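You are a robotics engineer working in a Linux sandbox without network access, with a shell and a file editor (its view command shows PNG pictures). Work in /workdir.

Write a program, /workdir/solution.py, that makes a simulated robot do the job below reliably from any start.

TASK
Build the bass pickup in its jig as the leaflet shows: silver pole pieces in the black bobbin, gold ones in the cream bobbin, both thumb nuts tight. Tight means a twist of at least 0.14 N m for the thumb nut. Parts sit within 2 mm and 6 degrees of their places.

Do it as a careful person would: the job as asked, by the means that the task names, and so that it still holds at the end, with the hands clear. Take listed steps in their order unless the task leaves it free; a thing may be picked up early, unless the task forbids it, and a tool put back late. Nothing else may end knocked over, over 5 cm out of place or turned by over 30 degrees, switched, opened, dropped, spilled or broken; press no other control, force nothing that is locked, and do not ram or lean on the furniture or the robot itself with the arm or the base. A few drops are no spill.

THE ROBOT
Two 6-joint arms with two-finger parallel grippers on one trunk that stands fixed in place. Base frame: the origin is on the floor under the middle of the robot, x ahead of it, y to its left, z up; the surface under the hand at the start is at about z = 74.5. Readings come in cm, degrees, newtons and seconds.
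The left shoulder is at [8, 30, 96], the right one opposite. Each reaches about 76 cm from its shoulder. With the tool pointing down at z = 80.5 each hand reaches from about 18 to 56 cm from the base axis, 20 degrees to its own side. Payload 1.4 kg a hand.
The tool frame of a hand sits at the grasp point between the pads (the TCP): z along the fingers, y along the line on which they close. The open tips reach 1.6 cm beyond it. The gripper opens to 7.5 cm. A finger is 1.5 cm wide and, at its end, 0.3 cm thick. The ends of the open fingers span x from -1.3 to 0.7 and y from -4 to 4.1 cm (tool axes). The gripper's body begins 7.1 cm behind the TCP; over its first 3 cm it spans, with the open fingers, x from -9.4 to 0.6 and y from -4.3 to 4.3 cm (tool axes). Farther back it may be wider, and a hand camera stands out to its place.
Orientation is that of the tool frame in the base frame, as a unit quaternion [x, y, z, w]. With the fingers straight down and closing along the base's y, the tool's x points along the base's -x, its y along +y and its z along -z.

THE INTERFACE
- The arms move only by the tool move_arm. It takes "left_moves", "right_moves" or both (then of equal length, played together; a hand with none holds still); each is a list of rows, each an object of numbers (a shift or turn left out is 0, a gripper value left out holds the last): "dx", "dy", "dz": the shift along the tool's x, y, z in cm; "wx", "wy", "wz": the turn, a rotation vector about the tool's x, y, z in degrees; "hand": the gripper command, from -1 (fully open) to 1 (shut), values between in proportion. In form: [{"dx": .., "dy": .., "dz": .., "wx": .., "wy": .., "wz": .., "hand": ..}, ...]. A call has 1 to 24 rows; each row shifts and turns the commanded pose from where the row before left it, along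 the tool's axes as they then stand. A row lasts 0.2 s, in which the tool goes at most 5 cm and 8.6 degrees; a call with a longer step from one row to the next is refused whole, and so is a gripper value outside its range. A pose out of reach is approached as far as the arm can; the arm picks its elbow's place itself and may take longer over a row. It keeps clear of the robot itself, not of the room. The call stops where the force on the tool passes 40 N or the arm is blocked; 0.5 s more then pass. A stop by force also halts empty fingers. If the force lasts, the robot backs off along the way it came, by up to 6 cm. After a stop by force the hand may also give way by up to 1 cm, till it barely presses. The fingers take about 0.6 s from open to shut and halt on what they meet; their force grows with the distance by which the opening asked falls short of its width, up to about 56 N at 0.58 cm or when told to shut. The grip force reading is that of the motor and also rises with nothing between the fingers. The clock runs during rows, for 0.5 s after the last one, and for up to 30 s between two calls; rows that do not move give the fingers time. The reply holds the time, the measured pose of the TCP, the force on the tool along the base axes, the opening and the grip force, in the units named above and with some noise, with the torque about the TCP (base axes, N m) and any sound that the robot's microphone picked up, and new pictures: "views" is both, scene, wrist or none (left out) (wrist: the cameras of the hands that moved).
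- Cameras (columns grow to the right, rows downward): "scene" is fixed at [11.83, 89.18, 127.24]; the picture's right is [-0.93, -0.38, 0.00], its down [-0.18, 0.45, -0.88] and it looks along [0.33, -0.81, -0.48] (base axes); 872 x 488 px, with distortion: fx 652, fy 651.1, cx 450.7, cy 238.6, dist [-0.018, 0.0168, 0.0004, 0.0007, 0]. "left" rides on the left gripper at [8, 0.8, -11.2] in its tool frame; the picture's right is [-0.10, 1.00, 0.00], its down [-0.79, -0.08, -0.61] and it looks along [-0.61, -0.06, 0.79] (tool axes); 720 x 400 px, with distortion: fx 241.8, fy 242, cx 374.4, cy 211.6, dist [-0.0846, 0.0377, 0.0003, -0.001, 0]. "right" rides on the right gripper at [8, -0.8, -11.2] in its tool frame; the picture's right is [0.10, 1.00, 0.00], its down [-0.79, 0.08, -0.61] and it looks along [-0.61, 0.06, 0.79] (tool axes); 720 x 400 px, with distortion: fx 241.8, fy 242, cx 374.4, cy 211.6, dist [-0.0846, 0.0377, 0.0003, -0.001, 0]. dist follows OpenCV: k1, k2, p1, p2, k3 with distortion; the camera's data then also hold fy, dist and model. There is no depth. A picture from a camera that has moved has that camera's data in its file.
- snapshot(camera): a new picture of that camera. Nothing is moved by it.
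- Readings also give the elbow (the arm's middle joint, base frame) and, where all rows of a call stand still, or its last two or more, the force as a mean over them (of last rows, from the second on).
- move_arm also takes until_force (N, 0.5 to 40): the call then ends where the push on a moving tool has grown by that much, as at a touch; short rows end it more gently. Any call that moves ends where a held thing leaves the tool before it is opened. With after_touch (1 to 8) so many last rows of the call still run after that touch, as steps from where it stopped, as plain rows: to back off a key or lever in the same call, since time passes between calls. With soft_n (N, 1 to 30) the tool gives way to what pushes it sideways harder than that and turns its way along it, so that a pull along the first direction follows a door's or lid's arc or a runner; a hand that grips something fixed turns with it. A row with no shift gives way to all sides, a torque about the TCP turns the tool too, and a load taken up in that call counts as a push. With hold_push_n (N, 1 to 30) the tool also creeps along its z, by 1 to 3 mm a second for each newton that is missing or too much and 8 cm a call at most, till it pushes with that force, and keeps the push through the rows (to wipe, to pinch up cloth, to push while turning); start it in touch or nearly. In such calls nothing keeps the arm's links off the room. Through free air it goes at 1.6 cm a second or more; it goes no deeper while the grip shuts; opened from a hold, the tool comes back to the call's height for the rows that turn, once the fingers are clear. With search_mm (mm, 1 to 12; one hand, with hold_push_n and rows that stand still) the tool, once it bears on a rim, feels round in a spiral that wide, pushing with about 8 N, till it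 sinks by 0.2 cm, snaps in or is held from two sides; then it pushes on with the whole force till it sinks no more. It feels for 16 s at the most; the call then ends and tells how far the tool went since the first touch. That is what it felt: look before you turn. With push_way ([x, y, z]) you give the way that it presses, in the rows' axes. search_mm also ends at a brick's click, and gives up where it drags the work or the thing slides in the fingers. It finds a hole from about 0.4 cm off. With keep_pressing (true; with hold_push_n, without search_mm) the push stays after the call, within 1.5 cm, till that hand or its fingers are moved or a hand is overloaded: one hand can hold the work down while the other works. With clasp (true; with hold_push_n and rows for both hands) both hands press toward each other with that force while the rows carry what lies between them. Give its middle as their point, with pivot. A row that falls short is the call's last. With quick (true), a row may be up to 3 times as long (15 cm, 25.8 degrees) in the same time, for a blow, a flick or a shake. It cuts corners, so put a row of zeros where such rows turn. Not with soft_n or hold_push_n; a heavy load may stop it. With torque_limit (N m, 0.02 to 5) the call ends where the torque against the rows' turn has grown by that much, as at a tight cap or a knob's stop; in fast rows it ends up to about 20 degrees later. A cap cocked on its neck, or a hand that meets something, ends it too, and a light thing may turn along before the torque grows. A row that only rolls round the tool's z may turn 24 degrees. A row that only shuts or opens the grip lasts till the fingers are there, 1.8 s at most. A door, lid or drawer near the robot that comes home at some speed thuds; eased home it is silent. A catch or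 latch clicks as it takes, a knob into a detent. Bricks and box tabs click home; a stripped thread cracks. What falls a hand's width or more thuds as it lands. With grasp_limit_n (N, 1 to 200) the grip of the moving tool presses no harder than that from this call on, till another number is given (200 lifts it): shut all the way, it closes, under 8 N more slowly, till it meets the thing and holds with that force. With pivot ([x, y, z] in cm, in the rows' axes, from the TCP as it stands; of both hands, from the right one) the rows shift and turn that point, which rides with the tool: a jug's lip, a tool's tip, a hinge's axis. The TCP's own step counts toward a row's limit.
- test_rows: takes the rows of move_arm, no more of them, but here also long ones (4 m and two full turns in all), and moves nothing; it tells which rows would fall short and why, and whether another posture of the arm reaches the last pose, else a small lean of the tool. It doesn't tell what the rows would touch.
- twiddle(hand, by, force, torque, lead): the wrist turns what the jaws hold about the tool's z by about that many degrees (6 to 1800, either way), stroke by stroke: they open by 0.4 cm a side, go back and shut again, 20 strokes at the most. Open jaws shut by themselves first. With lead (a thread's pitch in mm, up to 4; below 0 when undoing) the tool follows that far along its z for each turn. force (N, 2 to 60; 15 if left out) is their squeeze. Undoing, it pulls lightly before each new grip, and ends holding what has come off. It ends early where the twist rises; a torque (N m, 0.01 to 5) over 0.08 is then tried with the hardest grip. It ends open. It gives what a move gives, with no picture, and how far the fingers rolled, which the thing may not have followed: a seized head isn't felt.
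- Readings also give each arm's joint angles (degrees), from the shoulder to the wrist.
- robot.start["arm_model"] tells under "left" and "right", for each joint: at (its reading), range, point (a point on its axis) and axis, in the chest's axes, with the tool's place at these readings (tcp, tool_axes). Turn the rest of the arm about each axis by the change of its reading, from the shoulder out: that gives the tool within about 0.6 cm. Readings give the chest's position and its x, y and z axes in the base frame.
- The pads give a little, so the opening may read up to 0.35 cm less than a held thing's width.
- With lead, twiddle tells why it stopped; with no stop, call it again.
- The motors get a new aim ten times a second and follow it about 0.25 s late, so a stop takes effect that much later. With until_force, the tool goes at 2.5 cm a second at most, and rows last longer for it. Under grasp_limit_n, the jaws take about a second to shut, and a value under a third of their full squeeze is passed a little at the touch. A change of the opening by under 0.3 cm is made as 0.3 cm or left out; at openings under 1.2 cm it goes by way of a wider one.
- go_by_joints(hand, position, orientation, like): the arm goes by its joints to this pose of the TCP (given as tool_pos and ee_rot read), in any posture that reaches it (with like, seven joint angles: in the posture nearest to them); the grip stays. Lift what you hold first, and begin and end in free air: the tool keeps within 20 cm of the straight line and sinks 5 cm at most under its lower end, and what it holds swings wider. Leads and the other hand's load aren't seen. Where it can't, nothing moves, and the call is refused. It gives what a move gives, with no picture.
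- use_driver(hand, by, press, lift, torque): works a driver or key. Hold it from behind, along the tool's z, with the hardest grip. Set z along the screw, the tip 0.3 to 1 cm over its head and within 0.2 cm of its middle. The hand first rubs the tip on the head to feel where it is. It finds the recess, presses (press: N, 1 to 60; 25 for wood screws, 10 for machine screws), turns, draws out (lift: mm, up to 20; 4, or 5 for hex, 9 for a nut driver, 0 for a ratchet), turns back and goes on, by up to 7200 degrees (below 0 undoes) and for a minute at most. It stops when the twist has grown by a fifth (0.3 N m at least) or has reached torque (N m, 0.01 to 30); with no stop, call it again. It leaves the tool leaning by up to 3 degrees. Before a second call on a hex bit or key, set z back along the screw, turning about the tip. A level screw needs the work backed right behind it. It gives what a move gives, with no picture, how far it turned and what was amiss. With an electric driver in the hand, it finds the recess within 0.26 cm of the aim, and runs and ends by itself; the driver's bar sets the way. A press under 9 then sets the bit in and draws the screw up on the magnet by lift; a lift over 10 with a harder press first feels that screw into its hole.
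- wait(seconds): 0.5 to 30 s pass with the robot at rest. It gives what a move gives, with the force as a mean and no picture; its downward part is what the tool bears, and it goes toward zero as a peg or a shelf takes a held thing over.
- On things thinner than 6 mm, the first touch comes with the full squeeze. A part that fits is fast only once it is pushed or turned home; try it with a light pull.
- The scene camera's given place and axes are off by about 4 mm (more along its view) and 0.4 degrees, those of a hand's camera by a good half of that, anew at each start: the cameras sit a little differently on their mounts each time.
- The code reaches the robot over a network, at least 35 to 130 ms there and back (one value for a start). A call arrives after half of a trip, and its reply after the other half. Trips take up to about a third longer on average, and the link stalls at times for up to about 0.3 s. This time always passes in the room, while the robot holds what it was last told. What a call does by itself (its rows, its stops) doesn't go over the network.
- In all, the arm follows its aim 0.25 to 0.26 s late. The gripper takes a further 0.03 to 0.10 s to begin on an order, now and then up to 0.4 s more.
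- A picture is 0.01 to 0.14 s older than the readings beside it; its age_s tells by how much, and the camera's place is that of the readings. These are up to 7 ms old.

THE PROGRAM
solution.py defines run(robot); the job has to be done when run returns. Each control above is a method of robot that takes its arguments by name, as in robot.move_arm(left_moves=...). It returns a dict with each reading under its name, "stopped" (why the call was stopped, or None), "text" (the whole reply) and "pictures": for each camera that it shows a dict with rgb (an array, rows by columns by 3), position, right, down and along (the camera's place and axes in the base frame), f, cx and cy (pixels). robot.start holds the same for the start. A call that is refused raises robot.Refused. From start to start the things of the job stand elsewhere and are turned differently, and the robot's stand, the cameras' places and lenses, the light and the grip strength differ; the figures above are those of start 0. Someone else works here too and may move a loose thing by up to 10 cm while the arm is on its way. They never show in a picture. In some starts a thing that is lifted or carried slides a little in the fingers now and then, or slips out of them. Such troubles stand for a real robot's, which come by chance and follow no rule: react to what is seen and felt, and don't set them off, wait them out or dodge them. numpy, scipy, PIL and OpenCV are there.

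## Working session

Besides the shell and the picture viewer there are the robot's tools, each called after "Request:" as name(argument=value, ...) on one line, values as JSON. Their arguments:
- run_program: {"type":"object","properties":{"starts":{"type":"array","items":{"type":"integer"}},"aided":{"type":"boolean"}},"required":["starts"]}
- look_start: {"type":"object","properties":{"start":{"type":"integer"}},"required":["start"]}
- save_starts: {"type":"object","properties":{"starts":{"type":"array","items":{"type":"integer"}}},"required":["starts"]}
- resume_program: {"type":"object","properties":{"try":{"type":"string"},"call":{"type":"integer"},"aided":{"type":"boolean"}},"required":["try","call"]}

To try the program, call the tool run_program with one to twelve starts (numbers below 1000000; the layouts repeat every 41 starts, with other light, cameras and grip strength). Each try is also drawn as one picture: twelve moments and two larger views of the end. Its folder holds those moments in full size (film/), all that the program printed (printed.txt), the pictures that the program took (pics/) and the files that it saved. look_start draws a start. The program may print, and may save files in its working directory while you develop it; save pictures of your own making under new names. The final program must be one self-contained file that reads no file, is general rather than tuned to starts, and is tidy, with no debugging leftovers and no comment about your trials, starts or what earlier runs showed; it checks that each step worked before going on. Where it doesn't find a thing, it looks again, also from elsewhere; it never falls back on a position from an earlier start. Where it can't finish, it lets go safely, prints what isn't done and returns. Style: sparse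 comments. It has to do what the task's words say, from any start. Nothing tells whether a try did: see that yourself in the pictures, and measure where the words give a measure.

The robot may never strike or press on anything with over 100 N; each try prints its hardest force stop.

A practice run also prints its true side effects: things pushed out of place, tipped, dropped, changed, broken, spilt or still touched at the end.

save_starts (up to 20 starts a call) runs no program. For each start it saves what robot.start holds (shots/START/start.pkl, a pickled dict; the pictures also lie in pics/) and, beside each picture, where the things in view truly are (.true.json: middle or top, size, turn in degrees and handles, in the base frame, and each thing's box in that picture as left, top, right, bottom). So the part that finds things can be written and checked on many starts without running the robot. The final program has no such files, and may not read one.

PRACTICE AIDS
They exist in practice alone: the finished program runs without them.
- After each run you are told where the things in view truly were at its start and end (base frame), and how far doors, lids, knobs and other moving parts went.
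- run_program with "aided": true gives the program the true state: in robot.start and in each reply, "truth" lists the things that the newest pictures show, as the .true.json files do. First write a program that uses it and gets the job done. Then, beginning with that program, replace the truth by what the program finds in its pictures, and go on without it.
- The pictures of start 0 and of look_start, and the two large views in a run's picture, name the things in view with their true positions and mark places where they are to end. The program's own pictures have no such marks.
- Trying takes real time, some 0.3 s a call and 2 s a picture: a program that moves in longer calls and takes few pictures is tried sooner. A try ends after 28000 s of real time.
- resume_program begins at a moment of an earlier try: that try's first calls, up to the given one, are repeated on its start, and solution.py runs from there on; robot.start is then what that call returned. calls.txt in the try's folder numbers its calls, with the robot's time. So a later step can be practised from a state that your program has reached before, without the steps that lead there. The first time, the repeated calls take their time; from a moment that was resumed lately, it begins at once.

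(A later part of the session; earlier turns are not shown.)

```bash
cd /workdir; cat src/detect.py; ./lg 059_start29 "found bobbin" 150;  ./lg 059_start33 "found bobbin" 150; ./lg 059_start23 "found bobbin" 150 | tail -3
```

```text
from room import *


def ray_image(view):
    u, v = np.meshgrid(np.arange(-4.5, view.w + 8, 8), np.arange(-4.5, view.h + 8, 8))
    d = np.float32(view.rays(np.stack([u, v], -1))).reshape(*u.shape, 3)
    return cv2.resize(d, None, fx=8, fy=8, interpolation=cv2.INTER_LINEAR)[8:8 + view.h, 8:8 + view.w]


def grown(mask, pixels):
    return cv2.dilate(np.uint8(mask), cv2.getStructuringElement(cv2.MORPH_ELLIPSE, (2 * pixels + 1,) * 2)) > 0


def local_median(view, mask, size):
    """The median colour of the masked pixels round each pixel; the others are set to a checker that leaves it unchanged."""
    small, mask = view.img[1::3, 1::3], mask[1::3, 1::3]
    checker = 255 * (np.indices(mask.shape).sum(0) % 2)
    out = cv2.medianBlur(np.uint8(np.where(mask[..., None], small, checker[..., None])), size)
    out[cv2.blur(np.float32(mask), (size, size)) < 0.06] = np.median(small[mask], 0) if mask.any() else 0
    return cv2.resize(np.float32(out), (view.w, view.h))


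def foreground(view, board):
    """How surely each pixel shows a loose thing, and whether that can be told there."""
    d, eye = ray_image(view), np.float32(view.T[:3, 3])
    table, felt, rack = (eye + d * ((z - eye[2]) / np.minimum(d[..., 2:], -0.05)) for z in (TABLE, 0.0, RACKS[0][1][2]))
    x, y = felt[..., 0], np.abs(felt[..., 1])
    on_board, on_rack = hits_box(eye, table, *BOARD, 2), hits_box(eye, table, *RACKS[0], 2) | hits_box(eye, table, *RACKS[1], 2)
    on_felt = (np.abs(x) < 13.09) & (y < 30.58) & ~on_rack
    label = (x > -13.05) & (x < -11.15) & (y < 7.55)
    holes = (np.hypot(rack[..., 0] + 6, (np.abs(rack[..., 1]) - 11.9) % 4.2 - 2.1) < 0.55) & on_rack
    hand = np.zeros(d.shape[:2], bool)
    for tool_pose, width in view.hands:
        hidden = behind_hand(tool_pose, width, eye, table[1::3, 1::3].reshape(-1, 3)).reshape(table[1::3, 1::3].shape[:2])
        hand |= grown(cv2.resize(np.uint8(hidden), (view.w, view.h), interpolation=cv2.INTER_NEAREST), 3)
    hidden = hand | (d[..., 2] > -0.2) | (np.abs(table[..., :2]) > (42, 50)).any(-1) | (table[..., 0] > 21) & (np.abs(table[..., 1]) < 33)
    for lo, hi in [BEAM] + POSTS:
        hidden |= grown(hits_box(np.float32(move(board, eye)), np.float32(move(board, table)), lo, hi, 1.05), 4)
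    wood = is_wood(view.img)
    hue = (view.img[..., 2] + 10) / (view.img[..., 0] + 10)
    hue /= np.median(hue[wood & ~hidden & ~on_felt]) if (wood & ~hidden & ~on_felt).any() else 0.5
    brass = (hue < 0.62) & ~hidden
    unknown = grown(label | holes | hits_box(eye, table, *JIG, 2) | hits_box(eye, table, *JIG_RIM, 2), 2) | hidden
    unknown |= grown((table[..., 0] > 16.5) & (np.abs(table[..., 1]) < 33) & (hue > 1.2), 2)
    here, odd = np.log(view.img + 10), np.full(d.shape[:2], 99.0, np.float32)
    for mask, plain, slack in ((~on_board, wood, 1.0), (on_felt, is_felt(view.img), 1.0), (on_rack, wood, 1.3),
                               (on_board & ~on_felt & ~on_rack, wood, 2.0)):
        change = here - np.log(local_median(view, mask & plain & ~unknown, 31) + 10)
        light = change.mean(-1)
        measure = np.sqrt((np.maximum(light, 0) / 0.3) ** 2 + (np.minimum(light, 0) / 0.65) ** 2
                          + ((change[..., 0] - change[..., 1]) / 0.16) ** 2 + ((change[..., 2] - change[..., 1]) / 0.2) ** 2) / slack
        odd = np.where(grown(mask, 1), np.minimum(odd, measure), odd)
    loose = np.maximum(odd ** 4 / (1 + odd ** 4), brass & unknown)
    return cv2.morphologyEx(loose, cv2.MORPH_OPEN, np.ones((3, 3))), ~unknown | brass


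def silhouette(shape, T, view):
    mask = np.zeros((view.h, view.w), np.uint8)
    for solid in shape.solids:
        uv = view.project(move(T, solid.points))
        if (uv > -2000).all():
            cv2.fillConvexPoly(mask, cv2.convexHull(np.int32(np.round(uv * 8))), 1, shift=3)
    return mask > 0


def resting(shape, rest, x):
    """Poses at x, y, heading and tilt (two angles), each let down until it touches; a tilt that nothing props is taken back."""
    shares = np.array([1.0, 0.8, 0.5, 0.0] if x[:, 3:].any() else [0.0])
    tilts = (shares[:, None, None] * np.c_[x[:, 3:], 0 * x[:, 0]]).reshape(-1, 3)
    x = np.tile(x, (len(shares), 1))
    T = np.tile(np.eye(4), (len(x), 1, 1))
    T[:, :3, :3] = (Rotation.from_rotvec(x[:, 2:3] * [0, 0, 1], True) * Rotation.from_rotvec(tilts, True)).as_matrix() @ rest
    T[:, :2, 3] = x[:, :2]
    points = np.r_[shape.points, shape.skin[:, :3]]
    P = placed(np.float32(T), np.float32(points[(points @ rest.T)[:, 2] < 0.1][::2]))
    inner = P[..., :2] + 0.15 * unit(x[:, None, :2] - P[..., :2]) * (np.abs(tilts).max(1) < 10)[:, None, None]
    T[:, 2, 3] = (support(inner[..., 0], inner[..., 1]) - P[..., 2]).max(1)
    T = T.reshape(len(shares), -1, 4, 4)
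    return T[np.argmax(np.diff(T[..., 2, 3], axis=0, append=99) > 0, 0), np.arange(T.shape[1])]


class Evidence:
    """What the views show of loose things that are not yet accounted for."""

    def __init__(self, views, board):
        self.views, self.maps = views, []
        for view in views:
            loose, known = foreground(view, board)
            near = np.minimum((25 * ray_image(view)[..., 2] / view.T[2, 3]) ** 2, 1)
            near[[0, -1]], near[:, [0, -1]] = 0, 0
            self.maps.append(np.float32(np.dstack([loose * known * near, known * near])))

    def explain(self, shape, T):
        for view, loose in zip(self.views, self.maps):
            loose[grown(silhouette(shape, T, view), 2)] = 0

    def at(self, k, P):
        view = self.views[k]
        return view.sample(self.maps[k], view.pixels(np.float32(P - view.T[:3, 3]) @ np.float32(view.T[:3, :3])))

    def peaks(self, height, radius, count):
        """Places where a thing of this size may lie."""
        cell = max(0.2, radius / 4)
        x, y = np.meshgrid(np.arange(-36, 21, cell), np.arange(-48, 48, cell))
        P = np.dstack([x, y, support(x, y) + height])
        sums = sum(self.at(k, P) for k in range(len(self.views)))
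        layer = sums[..., 0] / (sums[..., 1] + 0.3) * (P[..., 2] < height + 1)
        size = radius / cell
        blob = np.dot(np.dstack([cv2.GaussianBlur(layer, (0, 0), k * size, borderType=cv2.BORDER_CONSTANT) for k in (0.6, 2)]), np.float32([1, -0.8]))
        top = (blob == cv2.dilate(blob, np.ones((int(3 * size) | 1,) * 2))) & (blob > 0.04) & (x < 17.5) & (np.hypot(x - 1, y - 52) > 13)
        return P[top][np.argsort(-blob[top])[:count], :2]

    def best_views(self, centre, count):
        around = centre + lattice([-1, 0, 1], [-1, 0, 1], [0])
        worth = np.array([(self.at(k, around)[:, 1].mean() + 0.02) * unit(view.T[:3, 3] - centre)[2] * in_sight(view, around).mean()
                          for k, view in enumerate(self.views)])
        return [k for k in np.argsort(-worth)[:count] if worth[k] > 0]

    def cover(self, shape, T, chosen, grow=0.0):
        """For poses T, the loose and the judged area inside the silhouettes."""
        scale = 1 + 2 * grow / shape.size
        P, N, sums = placed(T, shape.skin[:, :3] * scale), (shape.skin[:, 3:] * scale.prod() / scale) @ np.swapaxes(T[:, :3, :3], 1, 2), 0
        for k in chosen:
            eye = self.views[k].T[:3, 3]
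            facing = (N * unit(eye - P)).sum(-1)
            if P[..., 2].min() < 0:
                facing *= ~hits_box(eye, P, *BOARD, 0.995)
            sums = sums + self.at(k, P) * np.maximum(facing, 0)[..., None]
        if shape is POLE and not grow and T[0, 2, 2] > 0.9:
            # The side of a silver pole mirrors what it stands on, so it counts only if it shows.
            side = shape.skin[:, 5] == 0
            sums[:, side] *= ((sums[:, side] @ [1, -0.6]).sum(1) > 0)[:, None, None]
        return sums.sum(1)

    def search(self, shape, rest, tilt, seed, known, rng):
        """The best pose near seed, first by silhouettes and then by edges, and how good it is."""
        chosen = self.best_views(np.r_[seed, 0.5], 7)
        if not chosen:
            return 0.0, None
        spread = np.array([0.3 * shape.radius, 0.3 * shape.radius, 25, tilt, tilt])
        x = np.r_[seed, 0, 0, 0] + rng.normal(size=(400, 5)) * spread * [1, 1, 15, 1, 1]
        for _ in range(9):
            T = resting(shape, rest, x)
            sums = self.cover(shape, T, chosen)
            loose, judged = sums.T
            score = loose - 0.45 * judged
            best = np.argsort(-score)[:8]
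            spread = spread * 0.7
            x = np.r_[x[best], x[np.repeat(best, 10)] + rng.normal(size=(80, 5)) * spread]
        if score[best[0]] < 0.1:
            return 0.0, None
        views, x = [self.views[k] for k in chosen[:6]], x[0]
        fits = [T[best[0]]]
        if shape is not POLE:
            spread, x = np.array([0.1 * shape.radius, 0.1 * shape.radius, 6, 0.7 * tilt, 0.7 * tilt]), x[None]
            for count in (800, 300, 150, 80):
                x = np.r_[x, x[rng.integers(len(x), size=count)] + rng.normal(size=(count, 5)) * spread]
                T = resting(shape, rest, x)
                x, spread = x[np.argsort(-edge_scores(shape, T, views, known))[:6]], spread / 2
            fits.append(resting(shape, rest, x)[0])
        spread = np.diag([0.5 + tilt / 8, 0.5 + tilt / 8, 6, 0.25, 0.25, 0.05]) ** 2
        T, _, share = max((fit_part(shape, T, spread, views, 0.3, known) for T in fits), key=lambda fit: fit[2])
        inside, snug, wide = (self.cover(shape, T[None], chosen, grow)[0] for grow in (0.0, 0.1, 0.6))
        full, around = inside[0] / (inside[1] + 0.1), (wide - snug)[0] / (abs(wide - snug)[1] + 1)
        return share + 0.3 * (full - np.clip(around, 0, 1)), T

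    def find(self, shape, count, known, misses=()):
        """The likeliest places of so many parts of this shape; a place where the fingers found nothing counts less."""
        rng = np.random.default_rng(0)
        candidates = [self.search(shape, rest, tilt, seed, known, rng) for rest, height, radius, tilt in RESTS[shape.name]
                      for seed in self.peaks(height, radius, 2 * count + 3)]
        candidates = [(quality - 0.1 * sum(np.linalg.norm(T[:3, 3] - p) < 0.6 for p in misses), T) for quality, T in candidates if quality > 0.3]
        found = []
        for quality, T in sorted(candidates, key=lambda c: -c[0]):
            clash = any(overlap(shape, T, *other) for other in known + [(shape, at) for at in found])
            DEBUG.append((shape, quality, T, clash, len(found) < count))  # dev
            if quality > 0.45 and len(found) < count and not clash:
                found.append(T)
                self.explain(shape, T)
        return found


DEBUG = []  # dev
UPRIGHT, LYING, NUT_LYING, UPTURNED = (rot([0, angle, 0]) for angle in (0, 90, 79.5, 180))
# How each part may rest: its turn, the height and size of its trace, and how far it may tilt.
RESTS = {"cover": [(UPRIGHT, 1.2, 3.0, 6)], "bobbin": [(UPRIGHT, 0.9, 2.2, 18), (LYING, 1.2, 2.0, 5)],
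         "nut": [(NUT_LYING, 1.1, 0.9, 12), (UPRIGHT, 2.3, 0.9, 0), (UPTURNED, 0.9, 0.9, 0)],
         "pole": [(UPRIGHT, 2.15, 0.45, 0), (LYING, 0.5, 0.55, 10)]}


def overlap(shape, T, other, at):
    P = move(inv(at) @ T, 0.8 * shape.skin[:, :3])
    return np.min([s.distance(P) for s in other.solids]) < -0.1


def in_sight(view, P):
    uv = view.project(P)
    seen = (uv > 2).all(1) & (uv < [view.w - 3, view.h - 3]).all(1)
    for tool_pose, width in view.hands:
        seen &= ~behind_hand(tool_pose, width, view.T[:3, 3], P)
    return seen


def paleness(shape, T, views):
    """Above 0 for a silver pole or a cream bobbin, by its median colour against the wood's. Slanting views glare, so they come last."""
    normals = unit(shape.skin[:, 3:])
    P, N = move(T, shape.skin[:, :3] * (0.8 + 0.2 * np.abs(normals))), normals @ T[:3, :3].T
    telling, seen = np.abs(normals[:, 2]) > 0 if shape is BOBBIN else N[:, 2] > 0.5, []
    for view in views:
        facing = (N * unit(view.T[:3, 3] - P)).sum(1)
        on = telling & (facing > 0.15) & in_sight(view, P)
        if on.any():
            seen.append(((facing[on] ** 2).sum() / np.linalg.norm(view.T[:3, 3] - T[:3, 3]), view, P[on]))
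    seen = [(view.sample(view.img, view.project(P)) + 5) / (np.median(view.img[is_wood(view.img)], 0) + 5)
            for worth, view, P in sorted(seen, key=lambda s: -s[0])[:3] if worth > 0.4 * max(s[0] for s in seen)]
    if not seen:
        return 0.0
    c = np.median(np.concatenate(seen), 0)
    return math.log(c[2] / c[0] / 0.9 if shape is POLE else c[1] / (0.45 + 0.3 * abs(T[2, 2])))
== 059_start29
found bobbin [-18.38  13.18  -0.28] [-0.   -0.01  1.  ] -0.67 TRUE[-0.02 -0.08 -0.02] t0 y-66 #47
found bobbin [16.2  17.87 -0.23] [0.15 0.02 0.99] 0.27 TRUE[-1.9  -0.17  0.63] t23 y-7 #47
found bobbin [16.2  17.37 -0.25] [ 0.08 -0.    1.  ] 0.38 TRUE[-1.9   0.33  0.65] t23 y-7 #112
== 059_start33
found bobbin [-12.79   7.63   0.58] [ 0.   -0.01  1.  ] -0.77 TRUE[-0.01 -0.03  0.02] t0 y-66 #41
found bobbin [14.64 13.2   0.46] [ 0.41 -0.03  0.91] 0.00 TRUE[ 0.06  0.1  -0.16] t37 y-6 #41
found bobbin [14.25 13.25  0.2 ] [-1.    0.04  0.02] 0.64 TRUE[0.45 0.05 0.1 ] t36 y-5 #162
found bobbin [15.44 35.54 -0.24] [ 0.04 -0.    1.  ] 1.00 TRUE[-0.14 -0.04 -0.06] t0 y-13 #123
found bobbin [14.94 35.47 -0.26] [ 0.03 -0.01  1.  ] 1.03 TRUE[-0.24 -0.07 -0.04] t0 y-20 #137
found bobbin [ 16.27 -24.82  -0.28] [-0.02 -0.04  1.  ] 0.69 TRUE[-2.47 60.22 -0.02] t0 y-33 #152
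```

```bash
cd /workdir; ls; wc -l src/*.py; cat solution.py; ls runs | tail -20
```

```text
exp
lg
old
pics
runs
shots
solution.py
src
start0
tmp
   256 src/arm.py
   383 src/bench.py
    89 src/board.py
    48 src/cam.py
    22 src/clear.py
    28 src/dbg.py
   219 src/detect.py
    47 src/dev.py
   114 src/edges.py
   282 src/job.py
    80 src/kin.py
    17 src/mont.py
   146 src/plan.py
    12 src/rect.py
   100 src/rig.py
    81 src/room.py
   206 src/shapes.py
    82 src/xp.py
  2212 total
import sys; sys.path.insert(0,'/workdir/src')
from xp import *
def run(robot):
    j=begin(robot)
    try:
      for p in j.parts:
        if p.shape in (BOBBIN,COVER) and p.pose is not None:
            for k in range(8):
                j.map_room(p)
                if j.hardness(GRASPS[p.shape.name],p.pose)[0]<4.5 and (k==0 or p.sharp): break
                try:
                    if not p.sharp: j.look_for(p); j.map_room(p)
                    h=j.hardness(GRASPS[p.shape.name],p.pose)[0]; print('hard',h)
                    if h<4.5 or not j.ease(p,h>13): break
                except Trouble as t: print('Trying',t); break
    except Exception: traceback.print_exc(file=sys.stdout)
    print([p.shape.name for p in j.parts if p.pose is None])
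056_start2
056_start24
057_start0
057_start1
057_start2
057_start24
058_start1
058_start10
058_start21
058_start25
058_start29
058_start31
058_start36
058_start4
059_start23
059_start25
059_start29
059_start33
059_start4
059_start6
```

```bash
cd /workdir; cat src/bench.py
```

```text
from rig import *

STOCK = ((COVER, 1), (BOBBIN, 2), (NUT, 2), (POLE, 8))


def truth(bench, shape, T): return bench.robot.error(shape, T)  # dev
class Part:
    """A part's pose is None while it is lost, and sharp once it has been measured from near by."""

    def __init__(self, shape):
        self.shape, self.pose, self.paleness = shape, None, 0.0
        self.sharp, self.fitted, self.failures = False, False, 0


def backed(T, distance):
    """The pose drawn back upward in the plane of its fingers."""
    return frame(None, distance * unit([0, 0, 1] - T[2, 1] * T[:3, 1])) @ T


def between_pads(T):
    """Where closing fingers bring a round part that was at T (tool axes)."""
    slant, pad = T[1, 2] * (abs(T[1, 2]) < 0.85), frame(None, (0, 0, 1.05))
    T = pad @ frame(rot(np.degrees(np.arcsin(slant)) * unit(np.cross([0, 1, 0], T[:3, 2])))) @ inv(pad) @ T
    return frame(T[:3, :3], T[:3, 3] * [1, 0, 1])


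def spread_in(R, turn, shift):
    """A covariance of turns and shifts that are given along the axes R."""
    both = np.kron(np.eye(2), R)
    return both @ np.diag(np.r_[turn, shift]) ** 2 @ both.T


class Bench(Rig):
    """Finding, taking and setting down the parts."""

    def __init__(self, robot):
        super().__init__(robot)
        self.parts = [Part(shape) for shape, count in STOCK for _ in range(count)]
        self.studs = [frame(None, (0, y, PLATE + 0.65)) for y in (-STUD, STUD)]
        self.held, self.holder, self.in_hand, self.held_width = None, None, None, 0.0
        self.exit, self.alike = np.eye(4), None
        self.misses, self.pushed, self.chance = [], [], np.random.default_rng(0)

    def things(self, but=None, near=None):
        found = [(p.shape, p.pose) for p in self.parts if p is not but and p is not self.held and p.pose is not None] + [RAILS_AT]
        return [(shape, T) for shape, T in found if near is None or np.linalg.norm(T[:3, 3] - near[:3, 3]) < shape.radius + 7]

    def map_room(self, but=None):
        self.room.update(self.things(but) + [(STUD_POST, T) for T in self.studs])

    def take_stock(self, views, wanted=None):
        """Looks in the views for the wanted part, or for all that are lost."""
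        evidence = Evidence(views, self.board)
        for thing in self.things():
            evidence.explain(*thing)
        for shape, _ in STOCK:
            lost = [p for p in self.parts if p.shape is shape and p.pose is None and wanted in (None, p)]
            for part, T in zip(lost, evidence.find(shape, len(lost), self.things(), self.misses) if lost else []):
                part.pose, part.sharp = T, wanted is part or shape is POLE and abs(T[2, 2]) > 0.9
                part.paleness = paleness(shape, T, views) if shape in (POLE, BOBBIN) else 0.0
                note("found", shape.name, T[:3, 3], T[:3, 2], "%.2f" % part.paleness, truth(self, shape, T))
        self.map_room()

    def views_of(self, targets, distance, turns):
        """Pictures of the targets from these sides, by the hand that sees them better."""
        views = []
        for target, turn in zip(targets, turns):
            options = {hand: self.viewpoints(hand, target, distance, turn) for hand in HANDS}
            hand = min(HANDS, key=lambda h: np.min(options[h][1], initial=np.inf) + 1.5 * (h not in self.busy))
            if len(options[hand][0]):
                views.append(self.view_from(self.use(hand), options[hand][0][0]))
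        return views

    def look_for(self, part):
        """Seeks a part at the place where it was last, and then farther round it."""
        place, views = np.r_[part.pose[:2, 3], 0.5], []
        if support(*place[:2]) > 1 and self.refit(part, self.views_of([part.pose[:3, 3]] * 2, 16, (-30, 30))):
            part.sharp = True
            return
        for shifts, turns in (([(0, 0, 0)] * 2, (-35, 35)), ([(7, 7, 0), (7, -7, 0), (-7, -7, 0), (-7, 7, 0)], (0, 0, 0, 0))):
            views += self.views_of(place + shifts, 20, np.add(turns, self.chance.normal() * 10 * min(part.failures, 2)))
            part.pose = None
            self.take_stock(views, part)
            if part.pose is not None:
                part.sharp = np.linalg.norm(part.pose[:2, 3] - place[:2]) < 6
                return
        raise Trouble(f"a {part.shape.name} is lost")

    def refit(self, part, views, reach=0.6):
        """Measures a part anew where it rests. Tells whether it is there."""
        spread = spread_in(np.eye(3), (0.5, 0.5, 4), (reach / 2, reach / 2, 0.02))
        others = self.things(part, part.pose)
        T, _, share = max((fit_part(part.shape, part.pose, spread, views, r, others) for r in (0.1, reach)), key=lambda fit: fit[2])
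        note("  refit", part.shape.name, "share %.2f" % share, twist(T, part.pose), [v.agree for v in views], truth(self, part.shape, T))
        if share > 0.22:
            part.pose = T
        return share > (0.22 if reach < 0.5 else 0.3)

    def spots(self, part, toward, count=5):
        """Free, flat places where a part can be set down."""
        self.map_room(part)
        size = part.shape.radius
        P = move(inv(self.board), lattice(np.arange(28, 54, 2.0), np.arange(-46, 47, 2.0), [FELT_HEIGHT]))
        ring = np.concatenate([circle(np.zeros(3), r, 16)[:, 0] for r in np.linspace(0.1, 1, 5)])
        ground, around = support(P[:, 0], P[:, 1]), P[:, None] + ring * (size + 0.6)
        flat = np.ptp(support(around[..., 0], around[..., 1]), axis=1) < 0.01
        T = np.array([frame(None, (*p[:2], z)) for p, z in zip(P, ground)])
        free = flat & (ground < 0.1) & (self.room.gaps(T, ring * (size + 1.2), [1])[0] > -1.0)
        roomy = sum(np.maximum(self.room.gaps(T, ring * (size + more), [2])[0], -2) for more in (1, 3, 6))
        cost = np.linalg.norm(P - toward, axis=1) / 20 + np.abs(move(self.board, P)[:, 0] - 42) / 8 - roomy / 2 - ground
        chosen = []
        for k in np.flatnonzero(free)[np.argsort(cost[free])]:
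            if len(chosen) < count and all(np.linalg.norm(T[k, :3, 3] - other[:3, 3]) > 12 for other in chosen):
                chosen.append(T[k])
        return chosen

    def rests(self, part, toward, ways):
        """Poses in which the part may be set down on its way."""
        return [spot @ raised(way, -move(way, part.shape.points)[:, 2].min()) for spot in self.spots(part, toward) for way in ways]

    def hardness(self, grasps, at):
        """What the easiest grasp of a part at this pose costs, with the arm, the tool's pose and the grasp's number."""
        options = []
        for arm in self.arms.values():
            cost, T = reach_costs(arm, self.room, grasps, at)
            k = np.argmin(cost + grasps.costs)
            options.append((min(cost[k] + grasps.costs[k], HOPELESS), arm, T[k], k))
        return min(options, key=lambda option: option[0])

    def pushes(self, arm, start, end, normal):
        """The cost and the tool's poses for leading the shut fingertips along a line, against a face or with a corner in a hole."""
        in_hole = not normal.any()
        yaw, lean, roll, depth = lattice((-20, 0, 20), np.arange(20, 73, 4), np.arange(-110, 111, 10), (0.15, 0.22, 0.3) if in_hole else (0.7, 1.05)).T
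        out = start - move(inv(self.board), (6.0, 30.0 * SIDE[arm.hand], 0))
        T = hinge(2, yaw + math.degrees(math.atan2(out[1], out[0])), 0) @ hinge(1, -lean, 0) @ frame(DOWN) @ hinge(2, roll, 0)
        P = placed(T, TIP_POINTS)
        height = (P[..., 2] - P[..., 2].min(1, keepdims=True)) / depth[:, None]
        front, low_front = (np.where(height < h, P @ (unit(end - start) if in_hole else -normal), -np.inf) for h in (1.0, 0.4))
        ramp = (front.max(1) - low_front.max(1)) / (0.6 * depth)
        share = (height < 1 if in_hole else np.exp((front - front.max(1, keepdims=True)) / 0.08))[..., None]
        touch = np.c_[((P * share).sum(1) / share.sum(1))[:, :2], P[..., 2].min(1) + depth]
        on = (ramp < 2.2) & ((np.linalg.norm((P - touch[:, None])[..., :2], axis=-1) * (height < 1)).max(1) < (0.55 if in_hole else np.inf))
        line = np.linspace(start + 0.6 * normal, end, 2 + int(np.linalg.norm(end - start) / 2))
        T = np.repeat(T[on, None], len(line), 1)
        T[..., :3, 3] = line - touch[on, None]
        cost = (arm.strain(T) + arm.strain(raised(T, 2.0))).max(1) / 2 + (lean / 40 + ramp + 3 * (1 - depth / depth.max()))[on]
        on = np.isfinite(cost)
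        cost[on] += self.room.crowding(T[on], 0.0, 0.0).max(1, initial=0)
        return cost.min(), raised(T[cost.argmin()], -0.45 * in_hole)

    def plan_push(self, part):
        """The best way to push a flat part to where it is easier to take: its gain, the arm, its path, the new pose and the kind of push."""
        grasps, shoulders = GRASPS[part.shape.name], move(inv(self.board), [(6.0, 30.0, 0), (6.0, -30.0, 0)])

        def remoteness(T):
            x, y = T[..., 0, 3], T[..., 1, 3]
            behind_board = (x > 10) * (support(x, y) < 0) * np.maximum(36 - np.abs(y), 0)
            return 0.7 * np.linalg.norm(T[..., None, :2, 3] - shoulders[:, :2], axis=-1).min(-1).clip(60, None) + 0.7 * behind_board

        starts, ends, normals, poses, tight = slides(self.room, part.shape, part.pose)
        kinds = np.c_[unit(ends - starts), ~normals.any(1)]
        costs = remoteness(poses) + 0.05 * np.linalg.norm(ends - starts, axis=1) + 2 * tight + kinds[:, 3] * (0.5 if part.pose[2, 3] < 0.5 else 8.0)
        costs += sum(4.0 * (np.linalg.norm(kinds - kind, axis=1) < 0.6) for place, kind in self.pushed if np.linalg.norm(place - part.pose[:3, 3]) < 1.5)
        tried, best = [], (np.inf, None, None, None, None)
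        for k in np.argsort(costs):
            if len(tried) < 120 and costs[k] < best[0] and np.abs(np.c_[starts[tried] - starts[k], (ends[tried] - ends[k]) / 2]).max(1).min(initial=1) > 0.8:
                tried.append(k)
                cost = costs[k] + self.hardness(grasps, poses[k])[0]
                for arm in self.arms.values() if cost < best[0] else ():
                    effort, path = self.pushes(arm, starts[k], ends[k], normals[k])
                    best = min(best, (cost + 0.4 * effort, arm, path, poses[k], kinds[k]), key=lambda plan: plan[0])
        return remoteness(part.pose) + self.hardness(grasps, part.pose)[0] - best[0], *best[1:]

    def push(self, part, arm, path, end):
        self.use(arm.hand)
        self.map_room()
        self.travel(arm, raised(path[0], 2.4), opening=0.0)
        for height in (1.3, 0.9, 0.0):
            arm.look()
            arm.line(raised(path[0], height), 0.7, free=height > 0)
        note("  push from", twist(arm.pose, path[0]), arm.q, truth(self, part.shape, part.pose))
        arm.follow([arm.joints_for(shifted(a, twist(b, a) * k / 5)) for a, b in zip(path, path[1:]) for k in range(1, 6)], free=False)
        note("  push to", twist(arm.pose, path[-1]), arm.q, truth(self, part.shape, end))
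        part.pose, part.sharp = end, False
        arm.line(frame(None, 0.5 * unit((path[0] - path[-1])[:3, 3]) + (0, 0, 2.5)) @ arm.pose, 0.7)

    def ease(self, part, stuck):
        """Moves a part that is hard to take to a better place, if that is worth it. Tells whether it did."""
        self.map_room(part)
        if part.shape.name in ROUGH_GRASPS:
            cost, arm, T, k = self.hardness(ROUGH_GRASPS[part.shape.name], part.pose)
            note("rough", part.shape.name, part.pose[:3, 3], arm.hand, "%.1f" % cost, arm.joints_for(T))
            if cost >= HOPELESS or not stuck:
                return False
            self.pick(part, arm, T, ROUGH_GRASPS[part.shape.name], k)
            self.set_down()
            return True
        if abs(part.pose[2, 2]) < 0.5 or part.pose[2, 3] > PLATE:
            return False
        gain, arm, path, end, kind = self.plan_push(part)
        note("push", part.shape.name, part.pose[:3, 3], "yaw %.0f gain %.1f" % ((rotvec(part.pose[:3, :3])[2] + 90) % 180 - 90, gain), *(arm and (arm.hand, end[:3, 3], "%.0f" % ((rotvec(end[:3, :3])[2] + 90) % 180 - 90), path[0][2, :3], (path[-1] - path[0])[:2, 3], kind[3]) or ()))
        if arm is None or gain < 0 and not stuck:
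            return False
        self.pushed.append((part.pose[:3, 3], kind))
        self.push(part, arm, path, end)
        return True

    def route(self, part, goal):
        """The first leg of a part's best way to its goal: the grasp's cost, the arm, its pose, the grasps, the one to use, and where to go."""
        shape, grasps = part.shape, GRASPS[part.shape.name]
        halfway, on_side = (part.pose[:3, 3] + goal[:3, 3]) / 2, shape is BOBBIN and abs(part.pose[2, 2]) < 0.5
        self.map_room(part)

        def costs(at):
            return np.array([reach_costs(arm, self.room, grasps, at)[0] for arm in self.arms.values()])

        if on_side:
            part.pose = max(part.pose @ grasps.alike, key=lambda T: T[2, 0] + 0.1 * unit(T[:3, 3]) @ T[:3, 2])
            grasps = FACE_GRASPS
        start = costs(part.pose) + grasps.costs + [[0.3 * (hand not in self.busy)] for hand in HANDS]
        start += self.chance.random(start.shape) * min(part.failures, 3)
        if on_side:
            # Let go at this slant, it falls flat.
            targets = self.rests(part, halfway, SPINS[::3] @ frame(rot([0, -45, 0])))
            total = start + [costs(at) for at in targets]
        else:
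            end = costs(goal) + np.where(grasps.exits.any(1) | (shape is not BOBBIN), 0, np.inf)
            targets, total = [goal], (start + end)[None]
        if not on_side and total.min() > REGRASP + 1:
            ways = {NUT: [np.eye(4), *SPINS[::3] @ frame(NUT_LYING)], POLE: [np.eye(4), *SPINS[:18:3] @ frame(LYING)]}.get(shape, SPINS[:18:3])
            rests = self.rests(part, halfway, ways)
            there = np.array([costs(at) for at in rests])
            last = (there + end + grasps.costs).min((1, 2)) + REGRASP
            more = np.array([((c + there + grasps.costs).min((1, 2)) + last).min() for c in there]) + REGRASP
            targets, total = targets + rests, np.r_[total, start + there + np.minimum(last, more)[:, None, None]]
        leg, hand, k = np.unravel_index(total.argmin(), total.shape)
        arm = self.arms[HANDS[hand]]
        note("route", shape.name, part.pose[:3, 3], arm.hand, "cost %.1f direct %.1f start %.1f" % (total.min(), total[0].min(), start[hand, k]), "to", targets[leg][:3, 3], targets[leg][:3, 2], "G", rotvec(DOWN @ grasps.poses[k][:3, :3]).round(), grasps.poses[k][:3, 3])
        cost = start[hand, k] if np.isfinite(total.min()) else np.inf
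        return cost, arm, reach_costs(arm, self.room, grasps, part.pose)[1][k], grasps, k, targets[leg]

    def pick(self, part, arm, T, grasps, number):
        self.use(arm.hand)
        self.map_room(part)
        grasp, self.alike = inv(part.pose) @ T, grasps.alike
        width, self.exit = grasps.widths[number], frame(None, grasps.exits[number])
        in_holes = grasps.exits[number].any()
        spare = 0.65 if in_holes else next((s for s in (1.8, 1.4, 1.0) if self.room.gaps(T, finger_points(width + s), [1])[0] > 0), 0.8)
        self.map_room()
        self.travel(arm, backed(T @ self.exit, 2.0 if in_holes else part.shape.size[2] / 2 + 2.5), opening=width + spare)
        stops, views = [grasp @ self.exit] * int(in_holes) + [grasp], []
        for k in range(8):
            views.append(arm.look())
            if not self.refit(part, views[-1:], 0.3 if k else 0.6):
                self.give_up(part, arm, "is not where it was")
            off = twist(part.pose @ stops[0], arm.pose)
            note("  off", off, arm.q)
            if np.linalg.norm(off[3:5]) < 0.17 + 0.03 * k and abs(off[5]) < 0.11 + 0.03 * k + 0.2 * (len(stops) - 1):
                stops.pop(0)
                if not stops:
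                    break
            if k == 7 or arm.line(part.pose @ stops[0], 1.0):
                self.give_up(part, arm, "cannot be reached")
        if part.shape is POLE:
            before, part.paleness = part.paleness, (part.paleness + 2 * paleness(part.shape, part.pose, views)) / 3
            note("  paleness %.2f -> %.2f" % (before, part.paleness))
            if before * part.paleness < 0:
                self.withdraw(arm)
                raise Trouble(f"the {part.shape.name} is of the other colour")
        if in_holes:
            arm.sink(FINGER_CORNER, move(arm.pose, FINGER_CORNER)[2] - 0.25)
        arm.grip(0, GRIP[part.shape.name])
        note("  closed", arm.width, width)
        if not width - 0.45 < arm.width < width + 0.3:
            self.misses.append(part.pose[:3, 3])
            arm.grip(width + spare)
            self.give_up(part, arm, "was missed by the fingers")
        view = arm.look()
        if part.shape in (POLE, NUT):
            part.pose = view.tool @ between_pads(inv(view.tool) @ part.pose)
        self.refit(part, [view], 0.3)
        self.held, self.holder, self.in_hand, self.held_width = part, arm, inv(view.tool) @ part.pose, arm.width
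        note("  in hand", self.in_hand[:3, 3], self.in_hand[:3, 2])
        self.map_room()
        self.check(arm.line(backed(arm.pose, 2.5), 1.0))

    def give_up(self, part, arm, why):
        part.sharp = False
        if arm:
            self.withdraw(arm)
        raise Trouble(f"the {part.shape.name} {why}")

    def check(self, stopped=None):
        """Makes sure that the part is still in the hand."""
        if self.holder.width < self.held_width - 0.4 or stopped:
            raise Trouble(stopped or "the part slipped out")

    def see_held(self):
        """Measures where the part sits in the fingers; how far it is from the camera cannot be seen."""
        arm, shape = self.holder, self.held.shape
        view = arm.look()
        T = view.tool @ self.in_hand
        sight, others = unit(T[:3, 3] - view.T[:3, 3]), self.things(near=T)
        spread = spread_in(view.tool[:3, :3], (0.7, 1.0 if shape in (POLE, NUT) else 3.0, 0.7), (0, 0, 0))
        spread[3:, 3:] = 0.12 ** 2 * (np.eye(3) - 0.97 * np.outer(sight, sight))
        fits = [fit_part(shape, T, spread, [view], 0.3, others)]
        fits += [fit_part(shape, T, spread, [view], 0.1, others), fit_part(shape, T, 6 * spread, [view], 0.65, others)]
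        T = fits[np.argmax([fit[2] - handicap for fit, handicap in zip(fits, (0, 0.03, 0.12))])][0]
        note("  held", shape.name, "shares", np.array([f[2] for f in fits]), twist(inv(view.tool) @ T, self.in_hand), view.agree, truth(self, shape, T))
        self.in_hand = inv(view.tool) @ T

    def carry(self, target, height):
        """Brings the held part to this height over its target. Gives the pose that it is to take there."""
        arm, shape = self.holder, self.held.shape
        grasps = Grasps([(inv(self.in_hand), self.held_width, 0.0, None)], self.alike)
        cost, T = reach_costs(arm, self.room, grasps, target, spare=0.4, least=-0.25)
        note("carry cost", cost)
        if not np.isfinite(cost[0]):
            raise Trouble(f"the {shape.name} sits badly in the hand")
        self.travel(arm, raised(T[0], height), move(self.in_hand, shape.points))
        self.check()
        return T[0] @ self.in_hand

    def lower(self, pose):
        """Moves the held part onto this pose and lets go."""
        arm = self.holder
        for height in (0.6, -0.1):
            self.see_held()
            goal = raised(pose, height) @ inv(self.in_hand)
            self.check(arm.line(goal, 0.5, free=height > 0))
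            note("  lower", twist(arm.pose, goal))
        self.release(pose)

    def release(self, pose):
        arm, part = self.holder, self.held
        arm.grip(self.held_width + 0.7)
        part.pose, part.sharp, self.held = pose, False, None
        self.withdraw(arm)
        self.map_room()

    def withdraw(self, arm):
        out = arm.pose @ self.exit
        arm.follow([arm.joints_for(backed(out, height)) for height in (0, 0.6, 1.2, 1.9, 2.6)])

    def set_down(self):
        """Frees the hand: a part that is still held is put on a free spot just as it sits in the fingers."""
        arm, part = self.holder, self.held
        arm.grip(0, GRIP[part.shape.name])
        if arm.width > self.held_width - 0.4:
            arm.line(raised(arm.pose, 2.0))
            load = move(self.in_hand, part.shape.points)
            now = frame((arm.pose @ self.in_hand)[:3, :3]) @ inv(self.in_hand)
            low = min(move(now, load)[:, 2].min(), move(now, finger_points(arm.width))[:, 2].min() - 0.1)
            poses = np.array([raised(spot, -low) @ turn @ now for spot in self.spots(part, arm.pose[:3, 3]) for turn in SPINS])
            goal = poses[np.argmin(arm.strain(poses) + arm.strain(raised(poses, 3.0)) + self.room.crowding(raised(poses, 0.3), arm.width, 0.7))]
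            self.travel(arm, raised(goal, 1.5), load)
            arm.look()
            arm.line(goal, 0.5, free=False)
        self.release(arm.pose @ self.in_hand)

    def fetch(self, part, goal):
        """Ends with the part in a hand that can put it at its goal."""
        pale = part.paleness > 0
        for _ in range(8):
            for _ in range(2):
                if not part.sharp:
                    self.look_for(part)
            if pale != (part.paleness > 0):
                raise Trouble(f"the {part.shape.name} is of the other colour")
            cost, *grasp, target = self.route(part, goal)
            if cost > 4.5 and self.ease(part, np.isinf(cost) or part.failures > 1):
                continue
            if np.isinf(cost):
                self.give_up(part, None, "is out of the hands' reach")
            self.pick(part, *grasp)
            if target is goal:
                return
            self.lower(self.carry(target, 1.5))
        raise Trouble(f"the {part.shape.name} cannot be taken the right way")


REGRASP, HOPELESS = 2.0, 14.0
GRIP = {"pole": 25, "nut": 25, "bobbin": 28, "cover": 28}
```

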